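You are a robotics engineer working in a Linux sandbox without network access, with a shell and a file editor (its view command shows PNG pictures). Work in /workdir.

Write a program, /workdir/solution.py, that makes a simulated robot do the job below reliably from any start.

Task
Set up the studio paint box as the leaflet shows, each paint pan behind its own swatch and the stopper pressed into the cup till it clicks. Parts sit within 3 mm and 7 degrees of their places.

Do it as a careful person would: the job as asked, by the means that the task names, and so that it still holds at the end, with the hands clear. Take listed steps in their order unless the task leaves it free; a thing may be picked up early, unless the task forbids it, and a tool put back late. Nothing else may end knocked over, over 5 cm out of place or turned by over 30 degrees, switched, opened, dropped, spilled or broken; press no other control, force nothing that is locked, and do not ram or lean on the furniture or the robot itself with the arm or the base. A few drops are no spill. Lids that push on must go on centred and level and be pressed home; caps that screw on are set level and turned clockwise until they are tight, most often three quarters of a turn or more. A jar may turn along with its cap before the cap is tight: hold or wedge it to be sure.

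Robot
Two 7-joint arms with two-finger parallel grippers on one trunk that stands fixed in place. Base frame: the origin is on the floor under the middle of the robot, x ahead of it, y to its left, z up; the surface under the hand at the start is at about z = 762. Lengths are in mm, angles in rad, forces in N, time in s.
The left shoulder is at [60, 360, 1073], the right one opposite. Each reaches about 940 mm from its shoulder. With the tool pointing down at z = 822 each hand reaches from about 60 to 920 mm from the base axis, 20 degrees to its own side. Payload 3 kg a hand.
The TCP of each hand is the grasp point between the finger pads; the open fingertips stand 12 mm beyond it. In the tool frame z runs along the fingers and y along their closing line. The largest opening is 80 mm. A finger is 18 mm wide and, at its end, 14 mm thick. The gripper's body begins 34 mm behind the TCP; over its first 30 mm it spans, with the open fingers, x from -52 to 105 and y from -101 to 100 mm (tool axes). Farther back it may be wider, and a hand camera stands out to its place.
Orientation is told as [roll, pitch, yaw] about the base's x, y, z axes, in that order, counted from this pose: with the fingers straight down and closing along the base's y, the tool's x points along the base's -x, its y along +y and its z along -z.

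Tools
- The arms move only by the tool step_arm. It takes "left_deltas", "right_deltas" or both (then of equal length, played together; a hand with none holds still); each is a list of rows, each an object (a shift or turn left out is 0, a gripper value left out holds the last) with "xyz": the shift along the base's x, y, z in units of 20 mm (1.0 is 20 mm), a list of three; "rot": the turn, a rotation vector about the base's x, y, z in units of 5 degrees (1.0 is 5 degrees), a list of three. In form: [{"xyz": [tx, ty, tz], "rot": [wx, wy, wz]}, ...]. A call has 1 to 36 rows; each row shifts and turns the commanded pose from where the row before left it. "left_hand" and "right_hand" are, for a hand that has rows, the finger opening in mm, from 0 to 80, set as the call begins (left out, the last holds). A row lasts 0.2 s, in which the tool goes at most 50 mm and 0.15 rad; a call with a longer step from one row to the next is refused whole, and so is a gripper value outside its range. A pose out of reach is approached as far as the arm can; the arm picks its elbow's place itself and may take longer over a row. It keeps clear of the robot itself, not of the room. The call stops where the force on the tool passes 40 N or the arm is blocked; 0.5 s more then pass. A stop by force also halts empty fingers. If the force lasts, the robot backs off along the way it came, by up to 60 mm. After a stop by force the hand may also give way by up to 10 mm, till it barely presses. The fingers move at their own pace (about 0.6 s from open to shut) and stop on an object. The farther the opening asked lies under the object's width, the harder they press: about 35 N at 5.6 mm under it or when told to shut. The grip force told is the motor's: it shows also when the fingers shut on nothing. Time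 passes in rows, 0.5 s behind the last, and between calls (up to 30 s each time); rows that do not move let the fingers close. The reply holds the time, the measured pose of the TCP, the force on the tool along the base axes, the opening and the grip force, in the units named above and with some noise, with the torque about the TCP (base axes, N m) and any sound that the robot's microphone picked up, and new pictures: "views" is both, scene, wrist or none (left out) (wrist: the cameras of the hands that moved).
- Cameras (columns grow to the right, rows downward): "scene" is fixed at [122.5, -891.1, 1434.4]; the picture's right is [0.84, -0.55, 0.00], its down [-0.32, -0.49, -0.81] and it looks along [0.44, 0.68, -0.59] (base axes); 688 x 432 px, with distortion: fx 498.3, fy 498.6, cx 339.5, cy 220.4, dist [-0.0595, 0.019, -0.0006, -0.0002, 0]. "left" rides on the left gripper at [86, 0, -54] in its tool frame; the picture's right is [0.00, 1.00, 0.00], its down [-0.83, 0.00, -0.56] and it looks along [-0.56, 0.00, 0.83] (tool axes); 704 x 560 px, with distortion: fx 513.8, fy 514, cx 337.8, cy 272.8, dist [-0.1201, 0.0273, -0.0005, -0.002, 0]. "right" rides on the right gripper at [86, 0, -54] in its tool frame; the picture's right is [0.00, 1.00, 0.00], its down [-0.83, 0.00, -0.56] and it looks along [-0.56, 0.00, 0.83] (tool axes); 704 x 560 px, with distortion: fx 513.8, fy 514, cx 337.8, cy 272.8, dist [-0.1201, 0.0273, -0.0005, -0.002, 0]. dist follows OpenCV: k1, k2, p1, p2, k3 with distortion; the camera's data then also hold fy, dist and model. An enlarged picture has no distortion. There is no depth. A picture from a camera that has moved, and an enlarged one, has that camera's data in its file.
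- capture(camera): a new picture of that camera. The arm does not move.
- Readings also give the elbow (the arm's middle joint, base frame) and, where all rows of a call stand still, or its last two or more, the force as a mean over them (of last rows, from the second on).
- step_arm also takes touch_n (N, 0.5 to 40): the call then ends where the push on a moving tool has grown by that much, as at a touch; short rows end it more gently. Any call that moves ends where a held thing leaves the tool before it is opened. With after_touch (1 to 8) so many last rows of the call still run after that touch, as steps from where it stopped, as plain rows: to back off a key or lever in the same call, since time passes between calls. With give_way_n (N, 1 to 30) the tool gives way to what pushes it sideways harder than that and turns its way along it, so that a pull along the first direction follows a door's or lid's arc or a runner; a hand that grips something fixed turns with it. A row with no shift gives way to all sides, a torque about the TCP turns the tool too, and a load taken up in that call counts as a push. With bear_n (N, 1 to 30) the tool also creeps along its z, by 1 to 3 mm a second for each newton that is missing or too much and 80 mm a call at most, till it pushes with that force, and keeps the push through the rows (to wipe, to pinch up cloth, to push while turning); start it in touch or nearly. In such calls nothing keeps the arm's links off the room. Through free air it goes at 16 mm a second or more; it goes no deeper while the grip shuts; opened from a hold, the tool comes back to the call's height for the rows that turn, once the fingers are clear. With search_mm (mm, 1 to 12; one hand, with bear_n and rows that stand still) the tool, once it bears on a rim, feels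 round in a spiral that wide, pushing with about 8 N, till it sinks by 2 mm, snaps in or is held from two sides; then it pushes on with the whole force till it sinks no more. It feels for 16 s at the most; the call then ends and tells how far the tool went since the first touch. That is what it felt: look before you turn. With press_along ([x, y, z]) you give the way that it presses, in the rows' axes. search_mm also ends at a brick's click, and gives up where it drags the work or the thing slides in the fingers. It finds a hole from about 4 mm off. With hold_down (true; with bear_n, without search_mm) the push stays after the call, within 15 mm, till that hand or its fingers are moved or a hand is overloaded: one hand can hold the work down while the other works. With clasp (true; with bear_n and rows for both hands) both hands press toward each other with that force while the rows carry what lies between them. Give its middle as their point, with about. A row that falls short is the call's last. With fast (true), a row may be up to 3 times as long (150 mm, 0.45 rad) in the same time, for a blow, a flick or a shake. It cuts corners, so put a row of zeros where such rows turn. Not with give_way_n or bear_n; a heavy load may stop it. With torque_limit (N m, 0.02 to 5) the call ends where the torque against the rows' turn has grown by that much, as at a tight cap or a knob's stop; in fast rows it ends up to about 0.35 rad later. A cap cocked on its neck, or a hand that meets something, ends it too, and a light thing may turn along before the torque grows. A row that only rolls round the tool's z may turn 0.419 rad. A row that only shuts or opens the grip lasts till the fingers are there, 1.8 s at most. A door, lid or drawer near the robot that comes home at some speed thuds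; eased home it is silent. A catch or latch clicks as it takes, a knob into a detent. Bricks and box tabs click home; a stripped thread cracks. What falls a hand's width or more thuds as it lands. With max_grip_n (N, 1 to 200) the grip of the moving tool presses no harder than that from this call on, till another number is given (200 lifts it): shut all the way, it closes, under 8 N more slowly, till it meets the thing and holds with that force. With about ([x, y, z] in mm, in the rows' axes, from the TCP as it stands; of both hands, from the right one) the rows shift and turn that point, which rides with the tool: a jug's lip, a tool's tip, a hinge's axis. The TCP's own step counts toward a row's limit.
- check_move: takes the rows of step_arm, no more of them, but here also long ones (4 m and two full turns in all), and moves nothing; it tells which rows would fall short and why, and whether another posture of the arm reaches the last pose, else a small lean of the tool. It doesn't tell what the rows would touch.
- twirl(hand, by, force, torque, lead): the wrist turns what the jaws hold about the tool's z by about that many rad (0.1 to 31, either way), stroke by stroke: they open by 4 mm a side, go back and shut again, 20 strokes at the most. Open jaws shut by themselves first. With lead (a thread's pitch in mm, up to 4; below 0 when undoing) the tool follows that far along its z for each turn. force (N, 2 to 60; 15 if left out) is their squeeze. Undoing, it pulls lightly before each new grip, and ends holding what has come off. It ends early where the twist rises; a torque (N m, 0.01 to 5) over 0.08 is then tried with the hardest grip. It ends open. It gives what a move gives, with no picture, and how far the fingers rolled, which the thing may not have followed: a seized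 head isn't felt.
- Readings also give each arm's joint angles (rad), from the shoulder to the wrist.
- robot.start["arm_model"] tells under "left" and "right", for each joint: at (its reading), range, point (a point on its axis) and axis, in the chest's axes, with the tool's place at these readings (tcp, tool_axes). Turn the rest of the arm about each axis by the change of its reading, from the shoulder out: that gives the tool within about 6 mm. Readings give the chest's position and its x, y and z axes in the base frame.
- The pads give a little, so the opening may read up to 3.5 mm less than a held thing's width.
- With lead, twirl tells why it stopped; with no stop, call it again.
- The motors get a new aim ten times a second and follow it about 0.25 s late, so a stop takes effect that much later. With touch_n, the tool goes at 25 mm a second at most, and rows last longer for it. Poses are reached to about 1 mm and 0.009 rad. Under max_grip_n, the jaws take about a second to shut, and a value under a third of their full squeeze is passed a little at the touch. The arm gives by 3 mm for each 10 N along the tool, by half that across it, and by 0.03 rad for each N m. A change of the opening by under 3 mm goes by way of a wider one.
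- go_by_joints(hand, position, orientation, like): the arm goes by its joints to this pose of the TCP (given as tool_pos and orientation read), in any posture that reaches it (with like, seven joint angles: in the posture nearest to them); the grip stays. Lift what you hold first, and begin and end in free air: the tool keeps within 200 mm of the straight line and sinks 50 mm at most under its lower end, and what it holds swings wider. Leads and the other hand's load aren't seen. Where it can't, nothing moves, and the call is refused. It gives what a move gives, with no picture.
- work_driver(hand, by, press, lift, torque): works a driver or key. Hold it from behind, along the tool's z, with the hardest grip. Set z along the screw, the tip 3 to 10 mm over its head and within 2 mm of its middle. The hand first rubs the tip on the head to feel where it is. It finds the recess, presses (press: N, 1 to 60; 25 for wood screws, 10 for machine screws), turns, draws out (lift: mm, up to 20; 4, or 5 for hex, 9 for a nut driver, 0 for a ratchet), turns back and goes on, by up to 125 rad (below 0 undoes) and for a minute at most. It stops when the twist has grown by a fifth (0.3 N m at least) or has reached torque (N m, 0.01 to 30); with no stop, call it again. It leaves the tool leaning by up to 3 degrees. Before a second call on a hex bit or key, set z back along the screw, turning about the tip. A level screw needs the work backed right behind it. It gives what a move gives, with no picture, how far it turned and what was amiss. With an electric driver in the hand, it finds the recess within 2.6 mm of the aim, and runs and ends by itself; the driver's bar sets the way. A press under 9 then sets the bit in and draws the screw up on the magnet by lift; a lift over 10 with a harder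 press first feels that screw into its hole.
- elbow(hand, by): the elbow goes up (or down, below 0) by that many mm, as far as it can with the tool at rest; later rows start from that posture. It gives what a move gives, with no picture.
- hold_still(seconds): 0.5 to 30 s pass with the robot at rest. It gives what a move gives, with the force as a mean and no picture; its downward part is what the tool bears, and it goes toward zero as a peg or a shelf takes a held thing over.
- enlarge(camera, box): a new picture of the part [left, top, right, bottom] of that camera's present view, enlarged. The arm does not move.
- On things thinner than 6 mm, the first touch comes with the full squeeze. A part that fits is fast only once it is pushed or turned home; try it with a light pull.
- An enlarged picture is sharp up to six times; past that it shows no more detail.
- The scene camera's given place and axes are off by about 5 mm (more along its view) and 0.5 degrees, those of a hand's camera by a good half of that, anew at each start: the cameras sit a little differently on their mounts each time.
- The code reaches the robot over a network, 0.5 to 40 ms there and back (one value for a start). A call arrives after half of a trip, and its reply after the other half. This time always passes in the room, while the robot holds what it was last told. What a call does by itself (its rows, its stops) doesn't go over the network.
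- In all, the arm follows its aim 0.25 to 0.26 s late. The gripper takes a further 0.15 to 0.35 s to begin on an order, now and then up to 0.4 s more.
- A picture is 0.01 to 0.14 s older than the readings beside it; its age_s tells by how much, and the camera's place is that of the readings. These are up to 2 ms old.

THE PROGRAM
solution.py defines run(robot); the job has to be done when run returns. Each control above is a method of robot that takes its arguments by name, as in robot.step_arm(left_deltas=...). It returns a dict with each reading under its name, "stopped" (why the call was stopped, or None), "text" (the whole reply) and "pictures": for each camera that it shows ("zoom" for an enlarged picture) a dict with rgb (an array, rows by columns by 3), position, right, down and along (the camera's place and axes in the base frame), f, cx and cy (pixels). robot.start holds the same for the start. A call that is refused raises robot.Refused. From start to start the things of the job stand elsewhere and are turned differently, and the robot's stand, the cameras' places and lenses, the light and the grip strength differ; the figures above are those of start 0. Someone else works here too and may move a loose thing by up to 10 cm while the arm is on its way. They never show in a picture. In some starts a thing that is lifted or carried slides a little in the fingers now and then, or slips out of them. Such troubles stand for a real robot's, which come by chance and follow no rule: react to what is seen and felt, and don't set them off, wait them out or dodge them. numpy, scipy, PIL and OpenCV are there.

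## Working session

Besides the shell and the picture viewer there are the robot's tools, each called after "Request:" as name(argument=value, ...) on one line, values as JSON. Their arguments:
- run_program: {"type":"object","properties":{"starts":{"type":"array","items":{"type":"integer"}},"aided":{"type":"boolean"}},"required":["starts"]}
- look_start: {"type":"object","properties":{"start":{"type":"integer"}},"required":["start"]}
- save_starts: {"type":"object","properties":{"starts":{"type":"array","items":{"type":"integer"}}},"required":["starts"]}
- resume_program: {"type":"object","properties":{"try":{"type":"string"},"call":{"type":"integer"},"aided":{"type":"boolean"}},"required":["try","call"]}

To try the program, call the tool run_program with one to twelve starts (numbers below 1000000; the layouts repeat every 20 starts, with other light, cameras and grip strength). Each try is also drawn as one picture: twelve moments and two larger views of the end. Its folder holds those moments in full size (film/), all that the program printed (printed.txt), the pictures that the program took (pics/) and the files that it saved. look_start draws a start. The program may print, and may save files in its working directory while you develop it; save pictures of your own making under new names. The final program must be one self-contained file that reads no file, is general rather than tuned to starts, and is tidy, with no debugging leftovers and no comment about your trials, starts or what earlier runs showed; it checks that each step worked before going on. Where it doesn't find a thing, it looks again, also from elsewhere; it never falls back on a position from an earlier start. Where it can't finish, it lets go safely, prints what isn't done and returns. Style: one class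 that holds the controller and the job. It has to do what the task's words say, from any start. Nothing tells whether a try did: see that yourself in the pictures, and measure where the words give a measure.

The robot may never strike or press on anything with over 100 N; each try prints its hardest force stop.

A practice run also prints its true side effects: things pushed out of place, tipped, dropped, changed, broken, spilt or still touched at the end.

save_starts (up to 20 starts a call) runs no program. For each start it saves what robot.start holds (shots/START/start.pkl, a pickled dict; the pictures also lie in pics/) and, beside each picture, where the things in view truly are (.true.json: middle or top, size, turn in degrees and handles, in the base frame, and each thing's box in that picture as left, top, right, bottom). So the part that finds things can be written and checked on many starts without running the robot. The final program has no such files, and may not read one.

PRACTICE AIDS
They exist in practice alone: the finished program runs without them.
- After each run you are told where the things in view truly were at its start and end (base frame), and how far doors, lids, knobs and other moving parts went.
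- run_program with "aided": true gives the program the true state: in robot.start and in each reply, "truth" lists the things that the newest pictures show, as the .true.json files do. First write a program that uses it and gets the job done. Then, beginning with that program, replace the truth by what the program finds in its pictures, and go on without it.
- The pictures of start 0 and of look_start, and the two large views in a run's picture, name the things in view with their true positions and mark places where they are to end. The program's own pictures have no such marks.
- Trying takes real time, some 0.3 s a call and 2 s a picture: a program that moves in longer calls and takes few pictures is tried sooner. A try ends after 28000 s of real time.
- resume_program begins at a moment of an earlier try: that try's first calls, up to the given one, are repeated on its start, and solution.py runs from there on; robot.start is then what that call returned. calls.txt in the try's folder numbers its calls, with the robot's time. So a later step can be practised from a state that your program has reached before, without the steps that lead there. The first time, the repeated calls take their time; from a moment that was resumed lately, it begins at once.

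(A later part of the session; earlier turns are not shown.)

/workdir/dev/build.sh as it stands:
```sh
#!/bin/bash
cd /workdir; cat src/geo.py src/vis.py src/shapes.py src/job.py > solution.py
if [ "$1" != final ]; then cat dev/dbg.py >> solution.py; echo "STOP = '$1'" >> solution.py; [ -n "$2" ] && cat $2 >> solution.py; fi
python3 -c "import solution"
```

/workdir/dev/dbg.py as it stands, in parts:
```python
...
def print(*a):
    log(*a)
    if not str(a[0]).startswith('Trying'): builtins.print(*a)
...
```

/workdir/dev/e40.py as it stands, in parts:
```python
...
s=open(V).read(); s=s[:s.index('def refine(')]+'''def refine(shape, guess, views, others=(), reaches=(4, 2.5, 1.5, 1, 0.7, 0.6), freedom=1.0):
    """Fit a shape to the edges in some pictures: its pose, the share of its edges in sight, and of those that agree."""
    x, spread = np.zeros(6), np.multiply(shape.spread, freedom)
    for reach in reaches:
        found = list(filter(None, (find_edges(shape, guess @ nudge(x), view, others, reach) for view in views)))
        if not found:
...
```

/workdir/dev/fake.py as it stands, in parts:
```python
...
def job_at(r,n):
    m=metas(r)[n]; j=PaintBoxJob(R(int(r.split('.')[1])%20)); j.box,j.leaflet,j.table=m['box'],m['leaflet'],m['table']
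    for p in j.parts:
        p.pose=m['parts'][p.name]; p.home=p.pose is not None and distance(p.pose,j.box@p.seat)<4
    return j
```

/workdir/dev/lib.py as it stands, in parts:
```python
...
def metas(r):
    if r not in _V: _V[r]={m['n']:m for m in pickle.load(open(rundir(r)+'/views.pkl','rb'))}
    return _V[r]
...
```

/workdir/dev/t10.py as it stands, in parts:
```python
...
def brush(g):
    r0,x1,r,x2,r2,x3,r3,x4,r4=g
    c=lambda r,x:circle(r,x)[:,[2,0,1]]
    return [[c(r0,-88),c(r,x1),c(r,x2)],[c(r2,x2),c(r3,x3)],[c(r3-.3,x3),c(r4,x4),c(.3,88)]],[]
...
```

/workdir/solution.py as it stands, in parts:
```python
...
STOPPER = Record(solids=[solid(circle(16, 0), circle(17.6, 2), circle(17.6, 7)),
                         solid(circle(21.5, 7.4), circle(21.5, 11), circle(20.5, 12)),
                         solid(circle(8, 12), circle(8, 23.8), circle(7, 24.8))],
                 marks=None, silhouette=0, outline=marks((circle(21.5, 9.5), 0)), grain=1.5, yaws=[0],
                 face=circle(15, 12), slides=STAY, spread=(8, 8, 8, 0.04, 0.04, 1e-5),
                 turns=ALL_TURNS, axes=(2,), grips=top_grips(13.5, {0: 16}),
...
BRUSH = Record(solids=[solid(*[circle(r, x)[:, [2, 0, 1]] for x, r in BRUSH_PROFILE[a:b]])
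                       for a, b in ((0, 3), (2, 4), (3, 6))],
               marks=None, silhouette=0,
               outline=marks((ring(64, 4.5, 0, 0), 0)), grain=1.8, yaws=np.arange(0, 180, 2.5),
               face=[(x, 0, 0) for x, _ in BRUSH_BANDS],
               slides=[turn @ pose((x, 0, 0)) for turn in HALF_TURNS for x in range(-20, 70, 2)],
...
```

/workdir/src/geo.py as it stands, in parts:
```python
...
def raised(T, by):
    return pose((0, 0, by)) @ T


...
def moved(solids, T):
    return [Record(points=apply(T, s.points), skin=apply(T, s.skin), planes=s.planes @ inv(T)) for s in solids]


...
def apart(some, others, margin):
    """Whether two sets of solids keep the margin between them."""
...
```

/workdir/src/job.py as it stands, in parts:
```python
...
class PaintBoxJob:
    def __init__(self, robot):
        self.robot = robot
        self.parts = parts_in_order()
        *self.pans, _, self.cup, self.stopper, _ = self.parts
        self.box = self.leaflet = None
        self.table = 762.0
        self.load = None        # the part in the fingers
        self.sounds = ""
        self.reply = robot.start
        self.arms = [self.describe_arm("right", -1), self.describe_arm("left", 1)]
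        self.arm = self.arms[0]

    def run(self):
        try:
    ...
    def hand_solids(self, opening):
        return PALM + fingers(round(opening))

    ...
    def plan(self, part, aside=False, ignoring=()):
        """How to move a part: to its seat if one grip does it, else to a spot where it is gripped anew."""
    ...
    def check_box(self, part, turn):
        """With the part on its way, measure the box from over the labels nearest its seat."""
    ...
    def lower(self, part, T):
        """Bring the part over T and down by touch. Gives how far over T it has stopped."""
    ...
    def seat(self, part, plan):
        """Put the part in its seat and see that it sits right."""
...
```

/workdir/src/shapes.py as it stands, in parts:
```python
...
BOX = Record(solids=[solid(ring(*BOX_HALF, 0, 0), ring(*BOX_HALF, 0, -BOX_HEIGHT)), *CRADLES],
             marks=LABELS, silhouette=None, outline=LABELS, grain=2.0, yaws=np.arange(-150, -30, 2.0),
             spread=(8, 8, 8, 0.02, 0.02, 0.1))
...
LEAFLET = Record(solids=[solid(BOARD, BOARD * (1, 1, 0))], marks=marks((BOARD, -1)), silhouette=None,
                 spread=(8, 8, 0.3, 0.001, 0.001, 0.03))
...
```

```bash
cd /workdir; cat dev/fake.py; sed -n 1,173p src/shapes.py; ls runs/022_start6013 | head; sed -n '360,402p' runs/022_start6013/calls.txt | cut -c1-200
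```

```text
from lib import *
class R:
    class Refused(Exception): pass
    def __init__(s,k): s.start=pickle.load(open(f'/workdir/shots/{k}/start.pkl','rb'))
def job_at(r,n):
    m=metas(r)[n]; j=PaintBoxJob(R(int(r.split('.')[1])%20)); j.box,j.leaflet,j.table=m['box'],m['leaflet'],m['table']
    for p in j.parts:
        p.pose=m['parts'][p.name]; p.home=p.pose is not None and distance(p.pose,j.box@p.seat)<4
    return j


# ---------------------------------------------------------------- the hand

DOWN = np.diag([-1.0, 1.0, -1.0, 1.0])          # the tool's axes with the fingers straight down
CAMERA_TILT = 34.18
MOUNT = pose((86, 0, -54), pitch=-CAMERA_TILT) @ pose(yaw=90)
FINGERTIP = 11.7                                # beyond the TCP
PALM = [solid(ring(20, 90, 0, -34), ring(22, 101, 0, -46), ring(28, 101, 0, -150)),
        block((20, 107), (-17, 17), (-105, -47)),
        block((-52, 0), (-18, 18), (-80, -44)),
        solid(ring(55, 55, 5, -105), ring(55, 55, 5, -260))]


@lru_cache(maxsize=None)
def fingers(opening):
    pad = ((0, FINGERTIP), (15, FINGERTIP), (17, -6), (0, -7))
    shank = ((5, -7), (17, -6), (26, -21), (26, -34), (8, -34))
    return [solid([(x, side * (opening / 2 + y), z) for x in (-9.3, 9.3) for y, z in profile])
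            for side in (-1, 1) for profile in (pad, shank)]


def grip(height, yaw, width, cost, pitch=0, roll=0, shift=0, depth=0):
    """A way to hold a part: the fingertips go some depth past a height over its base, shifted along the pads."""
    tool = pose((0, 0, height), yaw) @ pose((shift, 0, 0), pitch=pitch, roll=roll) @ DOWN
    return Record(pose=backed(tool, FINGERTIP - depth), width=width, cost=cost)


def top_grips(height, widths, shifts=(0,), pitches=(0, -15, 15), rolls=(0,)):
    """Grips on an upright part; its widths are given by the hand's yaw. A part yields to fingers that are rolled."""
    return [grip(height + 9 * abs(np.sin(np.radians(pitch))) + width / 2 * abs(np.sin(np.radians(roll))) / 2,
                 yaw, width, (abs(pitch) + abs(shift)) / 4 + abs(roll), pitch, roll, shift)
            for (yaw, width), pitch, roll, shift in product(widths.items(), pitches, rolls, shifts)]


def round_grips(height, widths, depths):
    """Grips from all round, for a part that has fallen over."""
    return [grip(height, yaw, width, 3 + k, pitch, depth=depth)
            for (yaw, width), pitch, (k, depth) in product(widths.items(), range(-165, 181, 15), enumerate(depths))]


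def flat_grips(height, yaws):
    """Grips on the top and the base of a part that lies on its side."""
    return [grip(height / 2, yaw, height, 8, roll=roll, depth=-4) for yaw, roll in product(yaws, (-90, 90))]


# ---------------------------------------------------------------- the things
# A shape has solids, and for the pictures: marks (edges on its surface), the contrast of its silhouette,
# the outline of its top with the grain and yaws at which that is searched for, and the spread of its pose
# about a guess. A part also has a face that shows its colours, slides that its outline leaves in doubt,
# turns that leave it the same, axes that have to lie as in its seat, and grips.

POCKET_DEPTH = 8
POCKETS = [(-116 + 31 * i, v) for v in (18, -46) for i in range(6)]
SWATCHES = [(u, v - 28.65) for u, v in POCKETS]
LABELS = marks(*[(ring(93, 9.5, 0, 0.4, (-38.5, v - 31.45)), -1) for v in (18, -46)],
               *[(ring(12.5, 5.6, 1, 0.4, at), 1) for at in SWATCHES[:-1]])
BOX_HALF, BOX_HEIGHT = (140, 88), 25.5
CRADLES = [block((u - 4.5, u + 4.5), (61, 79), (0, 15)) for u in (-85, 5)]
BOX = Record(solids=[solid(ring(*BOX_HALF, 0, 0), ring(*BOX_HALF, 0, -BOX_HEIGHT)), *CRADLES],
             marks=LABELS, silhouette=None, outline=LABELS, grain=2.0, yaws=np.arange(-150, -30, 2.0),
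             spread=(8, 8, 8, 0.02, 0.02, 0.1))

BOARD = apply(pose((0, 0, 8), roll=60), ring(210, 148.5, 0, 0, (0, 148.5)))
LEAFLET = Record(solids=[solid(BOARD, BOARD * (1, 1, 0))], marks=marks((BOARD, -1)), silhouette=None,
                 spread=(8, 8, 0.3, 0.001, 0.001, 0.03))

STAY = [pose()]
HALF_TURNS = [pose(), pose(yaw=180)]
ALL_TURNS = [pose(yaw=yaw) for yaw in range(0, 360, 15)]

PAN = Record(solids=[solid(ring(17.4, 11.4, 1, 0), ring(19, 13, 2, 1.4), ring(19, 13, 2, 16.2), ring(18, 12, 1.5, 17))],
             marks=marks((ring(17.8, 11.8, 1.5, 17), 1)), silhouette=-1,
             outline=marks((ring(18.3, 12.3, 2, 17), 0)), grain=1.2, yaws=np.arange(0, 180, 6.0),
             face=circle(8, 17), slides=STAY, spread=(8, 8, 8, 0.04, 0.04, 0.15),
             turns=HALF_TURNS, axes=(0, 2), grips=top_grips(10, {90: 38, 0: 26}, (0, -5, 5)),
             spare_grips=round_grips(8.5, {90: 38, 0: 26}, (-2, -5)) + flat_grips(17, range(0, 180, 15))
             + top_grips(9, {90: 38, 0: 26}, (0, -7, 7), rolls=(-8, 8)))
PAN_RIM = trace(ring(18.4, 12.4, 2, 16.6), 3)[0]
PAN_PAINT = PAN_RIM * (0.83, 0.75, 1)
PAN_SEAM = PAN.marks[:2]
PAINT_LAYER = [block((-17.8, 17.8), (-11.8, 11.8), (16.9, 17))]
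WHITE_PAN = Record(**{**vars(PAN), "marks": marks((ring(18.9, 12.9, 2, 16.3), -1))})

DISH_TOP = marks((ring(32, 21, 4, 18), -1), *[(ring(12.4, 16.4, 5.5, 17.8, (x, 0)), 1) for x in (-14.75, 14.75)])
DISH = Record(solids=[solid(ring(30.5, 19.5, 2.5, 0), ring(32, 21, 4, 1.5), ring(32, 21, 4, 18))],
              marks=DISH_TOP, silhouette=-1, outline=DISH_TOP, grain=1.8, yaws=np.arange(0, 180, 5.0),
              face=ring(29.5, 19, 4, 18), slides=STAY, spread=(8, 8, 8, 0.04, 0.04, 0.15),
              turns=HALF_TURNS, axes=(0, 2), grips=top_grips(10, {0: 42, 90: 64}, (0, -7, 7)),
              spare_grips=round_grips(9, {0: 42, 90: 64}, (-2, -5)) + flat_grips(18, range(0, 180, 15))
              + top_grips(7, {0: 42}, (0, -20, 20), (0, -15, 15, -30, 30, -37, 37), (0, -7, 7, -12, 12))
              + top_grips(5, {90: 64}, (0, -10, 10), rolls=(-7, 7, -12, 12)))

CUP_RIM = marks((circle(21, 38), -1), (circle(18.8, 38), 1))
CUP = Record(solids=[solid(circle(19.8, 0), circle(21, 1.2), circle(21, 38))],
             marks=CUP_RIM, silhouette=-1, outline=CUP_RIM, grain=1.0, yaws=[0],
             face=circle(20, 38), slides=STAY, spread=(8, 8, 8, 0.04, 0.04, 1e-5),
             turns=ALL_TURNS, axes=(2,), grips=top_grips(24, {0: 42}),
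             spare_grips=round_grips(19, {0: 42}, (6,)) + flat_grips(38, [0]))

STOPPER = Record(solids=[solid(circle(16, 0), circle(17.6, 2), circle(17.6, 7)),
                         solid(circle(21.5, 7.4), circle(21.5, 11), circle(20.5, 12)),
                         solid(circle(8, 12), circle(8, 23.8), circle(7, 24.8))],
                 marks=None, silhouette=0, outline=marks((circle(21.5, 9.5), 0)), grain=1.5, yaws=[0],
                 face=circle(15, 12), slides=STAY, spread=(8, 8, 8, 0.04, 0.04, 1e-5),
                 turns=ALL_TURNS, axes=(2,), grips=top_grips(13.5, {0: 16}),
                 spare_grips=round_grips(9.5, {0: 43}, (5,)) + round_grips(19.5, {0: 16}, (4,)))

BRUSH_PROFILE = [(-88, 2.8), (-80, 4.5), (42.3, 4.5), (64.3, 3.5), (70.5, 3.7), (88, 0.3)]
BRUSH_BANDS = [(x, tint) for xs, tint in (((-85, -60, -30, 0, 20, 39), (0.2, 0.28, 0.45)),
                                          ((46, 53, 61), (0.6, 0.6, 0.6)),
                                          ((68, 73, 78), (0.33, 0.21, 0.11))) for x in xs]
BRUSH = Record(solids=[solid(*[circle(r, x)[:, [2, 0, 1]] for x, r in BRUSH_PROFILE[a:b]])
                       for a, b in ((0, 3), (2, 4), (3, 6))],
               marks=None, silhouette=0,
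               outline=marks((ring(64, 4.5, 0, 0), 0)), grain=1.8, yaws=np.arange(0, 180, 2.5),
               face=[(x, 0, 0) for x, _ in BRUSH_BANDS],
               slides=[turn @ pose((x, 0, 0)) for turn in HALF_TURNS for x in range(-20, 70, 2)],
               spread=(8, 4, 4, 1e-5, 0.03, 0.1),
               turns=[pose(roll=roll) for roll in range(-24, 25, 4)], axes=(0,),
               grips=[Record(pose=backed(pose((-14, 0, 0), yaw) @ DOWN, depth), width=9, cost=cost)
                      for yaw in (0, 180) for depth, cost in ((3, 0), (8, 2))],
               spare_grips=[grip(height + abs(pitch) / 7, yaw, 9, 3 + abs(x + 14) / 20 + abs(pitch) / 10, pitch,
                                 shift=-x if yaw else x)
                            for yaw, x in product((0, 180), range(-70, 35, 16))
                            for pitch, height in product((0, -35, 35), (-3.7, -2))])
BRUSH_TOUCHES = [pose((x, 0, 0), slant) @ grip(3, yaw, 0, 0, pitch, shift=shift).pose       # fingertips on its handle
                 for pitch, shift, slant, x, yaw in product((0, -15, 15), sorted(range(-8, 9, 2), key=abs),
                                                            (0, -2, 2), (-15, 0), (-90, 90))]


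def tumbled(shape, creases, attitudes):
    """A shape as it is looked for when it may lie any way up, with the creases of its underside."""
    columns = zip(*[edges for edges in (shape.marks, marks(*[(loop, 0) for loop in creases])) if edges])
    inner = np.vstack([0.6 * s.points + 0.4 * s.points.mean(0) for s in shape.solids])
    return Record(solids=shape.solids, marks=[np.concatenate(column) for column in columns], inner=inner,
                  silhouette=shape.silhouette, spread=(8, 8, 8, 0.2, 0.2, 0.2), attitudes=attitudes,
                  middle=(0, 0, corners(shape.solids)[:, 2].mean()))


def has_fallen(shape, T):
    return shape.tumbled is not None and tilt(T) > 10


def has_strayed(part):
    return part.shape is BRUSH and part.last_seen is not None


ROLLS = [pose(roll=roll) for roll in range(0, 181, 15)]
TUMBLES = ROLLS + [pose(pitch=pitch, roll=roll) for pitch in range(15, 180, 15) for roll in (0, 90)]
PAN.tumbled = tumbled(PAN, [ring(18.8, 12.8, 2, 1.2)], TUMBLES)
WHITE_PAN.tumbled = tumbled(WHITE_PAN, [ring(18.8, 12.8, 2, 1.2)], TUMBLES)
DISH.tumbled = tumbled(DISH, [ring(31.8, 20.8, 4, 1.3)], TUMBLES)
CUP.tumbled = tumbled(CUP, [circle(20.8, 1)], ROLLS)
STOPPER.tumbled = tumbled(STOPPER, [circle(17.4, 1.8)], ROLLS)
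BRUSH.tumbled = None

SHAPES = (PAN, WHITE_PAN, DISH, CUP, STOPPER, BRUSH)
UPRIGHT = (1, 1, 1, 0.05, 0.05, 1)      # shares of the spread for a part that is taken to stand level

PAINTS = ("yellow", "orange", "red", "pink", "purple", "blue", "teal", "green", "beige", "brown", "black", "white")


def parts_in_order():
    """The parts in the leaflet's order. A seat is a pose in the box's frame; a tint is a colour against white."""
    rows = [(paint + " pan", WHITE_PAN if paint == "white" else PAN, pose((u, v, -POCKET_DEPTH), 90), None)
            for paint, (u, v) in zip(PAINTS, POCKETS)]
    rows += [("dish", DISH, pose((98, -50, -POCKET_DEPTH)), (0.9, 0.9, 0.9)),
             ("cup", CUP, pose((98, 18, -POCKET_DEPTH)), (0.7, 0.7, 0.7)),
             ("stopper", STOPPER, pose((98, 18, 30.6 - POCKET_DEPTH)), (0.17, 0.38, 0.37)),
             ("brush", BRUSH, pose((-40, 70, 12.5)), [tint for _, tint in BRUSH_BANDS])]
    return [Record(name=name, shape=shape, seat=seat, tint=tint, pose=None, last_seen=None, home=False, tried=[])
            for name, shape, seat, tint in rows]
calls.txt
film
film.png
log.txt
pics
printed.txt
solution.py
views.pkl
360 505.6 s step_arm
361 505.6 s enlarge
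362 508.8 s step_arm
363 508.9 s enlarge
364 510.6 s step_arm
365 513.3 s step_arm
366 515.0 s step_arm
367 516.6 s step_arm
368 519.4 s step_arm
369 519.4 s capture
370 521.3 s step_arm
371 522.2 s step_arm
372 522.3 s enlarge
373 523.3 s step_arm
374 524.0 s step_arm
375 524.8 s step_arm
376 525.5 s step_arm
377 526.3 s step_arm
378 528.5 s step_arm
379 529.8 s step_arm
380 531.4 s step_arm
381 531.4 s capture
382 533.3 s step_arm
383 534.2 s step_arm
384 534.2 s enlarge
385 535.1 s step_arm
386 535.8 s step_arm
387 536.6 s step_arm
388 538.8 s step_arm
389 540.2 s step_arm
390 541.7 s step_arm
391 541.8 s capture
392 543.6 s step_arm
393 544.6 s step_arm
394 544.6 s enlarge
395 545.5 s step_arm
396 546.2 s step_arm
397 546.9 s step_arm
398 547.7 s step_arm
399 548.4 s step_arm
400 550.8 s step_arm
401 552.1 s step_arm
402 553.5 s step_arm
```

```bash
cd /workdir/dev; cat > t70.py <<'E'
from fake import *
ms=metas('22.6013')
print(len(ms), list(ms.keys())[-30:] if isinstance(ms,dict) else '')
for n in (372,384,394):
    m=ms[n]; print(n, {k:(np.round(v[:3,3],1) if isinstance(v,np.ndarray) and v.shape==(4,4) else type(v)) for k,v in m.items()})
E
python t70.py; sed -n 1,173p ../src/geo.py | grep -n "def apart" -A22; grep -n "leaflet\|truth" ../runs/022_start6013/log.txt | head
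```

```text
137 [372, 381, 384, 391, 394, 408, 409, 411, 413, 415, 417, 424, 427, 434, 436, 437, 438, 439, 440, 441, 442, 443, 444, 445, 446, 447, 448, 449, 450, 451]
372 {'n': <class 'int'>, 'arm': <class 'str'>, 'zoom': <class 'bool'>, 'eye': array([ 718.6, -324. ,  868. ]), 'mounted': array([ 721.1, -320.9,  866.9]), 'tool': array([ 736.4, -235.1,  814.8]), 'opening': <class 'float'>, 'log': <class 'list'>, 'box': array([ 666.8, -290. ,  785.8]), 'drift': <class 'numpy.ndarray'>, 'white': <class 'numpy.ndarray'>, 'parts': <class 'dict'>, 'tints': <class 'dict'>, 'leaflet': array([ 771.5, -381.9,  762.6]), 'table': <class 'numpy.float64'>, 'best': <class 'list'>}
384 {'n': <class 'int'>, 'arm': <class 'str'>, 'zoom': <class 'bool'>, 'eye': array([ 719.9, -325.4,  864.6]), 'mounted': array([ 722.4, -322.3,  863.5]), 'tool': array([ 737.2, -235.6,  812.7]), 'opening': <class 'float'>, 'log': <class 'list'>, 'box': array([ 666.9, -290. ,  786.2]), 'drift': <class 'numpy.ndarray'>, 'white': <class 'numpy.ndarray'>, 'parts': <class 'dict'>, 'tints': <class 'dict'>, 'leaflet': array([ 771.5, -381.9,  762.6]), 'table': <class 'numpy.float64'>, 'best': <class 'list'>}
394 {'n': <class 'int'>, 'arm': <class 'str'>, 'zoom': <class 'bool'>, 'eye': array([ 720.2, -325.6,  864.2]), 'mounted': array([ 722.7, -322.5,  863.1]), 'tool': array([ 737.5, -235.7,  812.6]), 'opening': <class 'float'>, 'log': <class 'list'>, 'box': array([ 666.8, -290. ,  786.1]), 'drift': <class 'numpy.ndarray'>, 'white': <class 'numpy.ndarray'>, 'parts': <class 'dict'>, 'tints': <class 'dict'>, 'leaflet': array([ 771.5, -381.9,  762.6]), 'table': <class 'numpy.float64'>, 'best': <class 'list'>}
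148:def apart(some, others, margin):
149-    """Whether two sets of solids keep the margin between them."""
150-    bounds = np.array([(s.points.min(0), s.points.max(0)) for s in others]).reshape(-1, 2, 3)
151-    for a in some:
152-        near = ((bounds[:, 0] - margin < a.points.max(0)) & (bounds[:, 1] + margin > a.points.min(0))).all(1)
153-        for b in (others[k] for k in np.flatnonzero(near)):
154-            if heights(a.points, b).min(0).max() > margin:
155-                continue
156-            if min(heights(a.skin, b).max(1).min(), heights(b.skin, a).max(1).min()) < margin:
157-                return False
158-    return True
159-
160-
161-def hidden(points, eye, solids, margin):
162-    """Which points a solid, grown by the margin, hides from the eye."""
163-    hid = np.zeros(len(points), bool)
164-    middle = points.mean(0) if len(points) else eye
165-    radius = norm(points - middle, axis=1).max(initial=0)
166-    for s in solids:
167-        if (np.minimum(heights(middle, s) - radius, heights(eye, s)) > margin).any():
168-            continue
169-        height = heights(points, s) - margin
170-        rate = (eye - points) @ s.planes[:, :3].T + 1e-9
2:[5 t8 r15] leaflet fit (775.0 -384.3 762.3 y-90.1 t0.2) s0.79 v0.64 n1 moved [-5.1 -2.9  2.7]
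```

```bash
cd /workdir/dev; cat > t70.py <<'E'
from fake import *
ms=metas('22.6013')
def clear(a,b):
    lo,hi=-8,15
    for _ in range(10):
        mid=(lo+hi)/2
        if apart(a,b,mid): lo=mid
        else: hi=mid
    return lo
for n in (372,384,394):
    m=ms[n]; j=job_at('22.6013',n)
    tool=m['tool']; brush=m['parts']['brush']; seat=j.box@j.parts[-1].seat
    print(n,'brush',brush[:3,3].round(1),'seat',seat[:3,3].round(1), 'tool axis',tool[:3,2].round(2))
    for short in (7,6,4.5,3,0):
        T=raised(tool, seat[2,3]+short-815.0 if n==372 else seat[2,3]+short-812.6)
        hand=moved(j.hand_solids(m['opening']),T)
        out={}
        for name,so in (('box',moved(BOX.solids,j.box)),('leaf',moved(LEAFLET.solids,j.leaflet)),*[(p.name,moved(p.shape.solids,p.pose)) for p in j.parts[:-1]]):
            c=[clear([h],so) for h in hand]
            if min(c)<8: out[name]=(round(min(c),1),int(np.argmin(c)))
        print('  ',short,out)
E
python t70.py
```

```text
372 brush [ 737.  -249.3  812. ] seat [ 736.8 -249.9  798.1] tool axis [ 0.28 -0.   -0.96]
   7 {'box': (2.8, 6)}
   6 {'box': (1.8, 6)}
   4.5 {'box': (0.3, 6), 'leaf': (7.9, 0)}
   3 {'box': (-1.2, 6), 'leaf': (7.2, 0)}
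   0 {'box': (-4.2, 6), 'leaf': (5.7, 0)}
384 brush [ 737.4 -249.6  812.9] seat [ 736.9 -250.   798.8] tool axis [ 0.28  0.01 -0.96]
   7 {'box': (3.0, 6)}
   6 {'box': (2.0, 6)}
   4.5 {'box': (0.5, 6), 'leaf': (7.7, 0)}
   3 {'box': (-1.0, 6), 'leaf': (7.0, 0)}
   0 {'box': (-4.0, 6), 'leaf': (5.5, 0)}
394 brush [ 737.3 -249.4  812.3] seat [ 736.8 -250.   798.7] tool axis [ 0.28  0.02 -0.96]
   7 {'box': (2.9, 6)}
   6 {'box': (1.9, 6), 'leaf': (7.9, 0)}
   4.5 {'box': (0.4, 6), 'leaf': (7.1, 0)}
   3 {'box': (-1.1, 6), 'leaf': (6.4, 0)}
   0 {'box': (-4.1, 6), 'leaf': (4.9, 0)}
```

```bash
cd /workdir; python - <<'E'
p='src/job.py'; s=open(p).read()
old='''        self.sounds = ""
        for _ in range(3):
            self.check_box(part, plan.put.turn)
            if self.lower(part, self.box @ part.seat @ plan.put.turn) < (7 if part.shape is STOPPER else 4):
'''
new='''        self.sounds = ""
        entered = 7 if part.shape is STOPPER else 6 if part.shape is BRUSH else 4       # lower than on the seat's rim
        for _ in range(3):
            self.check_box(part, plan.put.turn)
            if self.lower(part, self.box @ part.seat @ plan.put.turn) < entered:
'''
assert s.count(old)==1
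open(p,'w').write(s.replace(old,new))
E
bash dev/build.sh final; diff keep/solution_v2.py solution.py; awk 'length>120' solution.py | wc -l; python -c "import ast;ast.parse(open('solution.py').read())"
```

```text
1357a1358
>         entered = 7 if part.shape is STOPPER else 6 if part.shape is BRUSH else 4       # lower than on the seat's rim
1360c1361
<             if self.lower(part, self.box @ part.seat @ plan.put.turn) < (7 if part.shape is STOPPER else 4):
---
>             if self.lower(part, self.box @ part.seat @ plan.put.turn) < entered:
0
```

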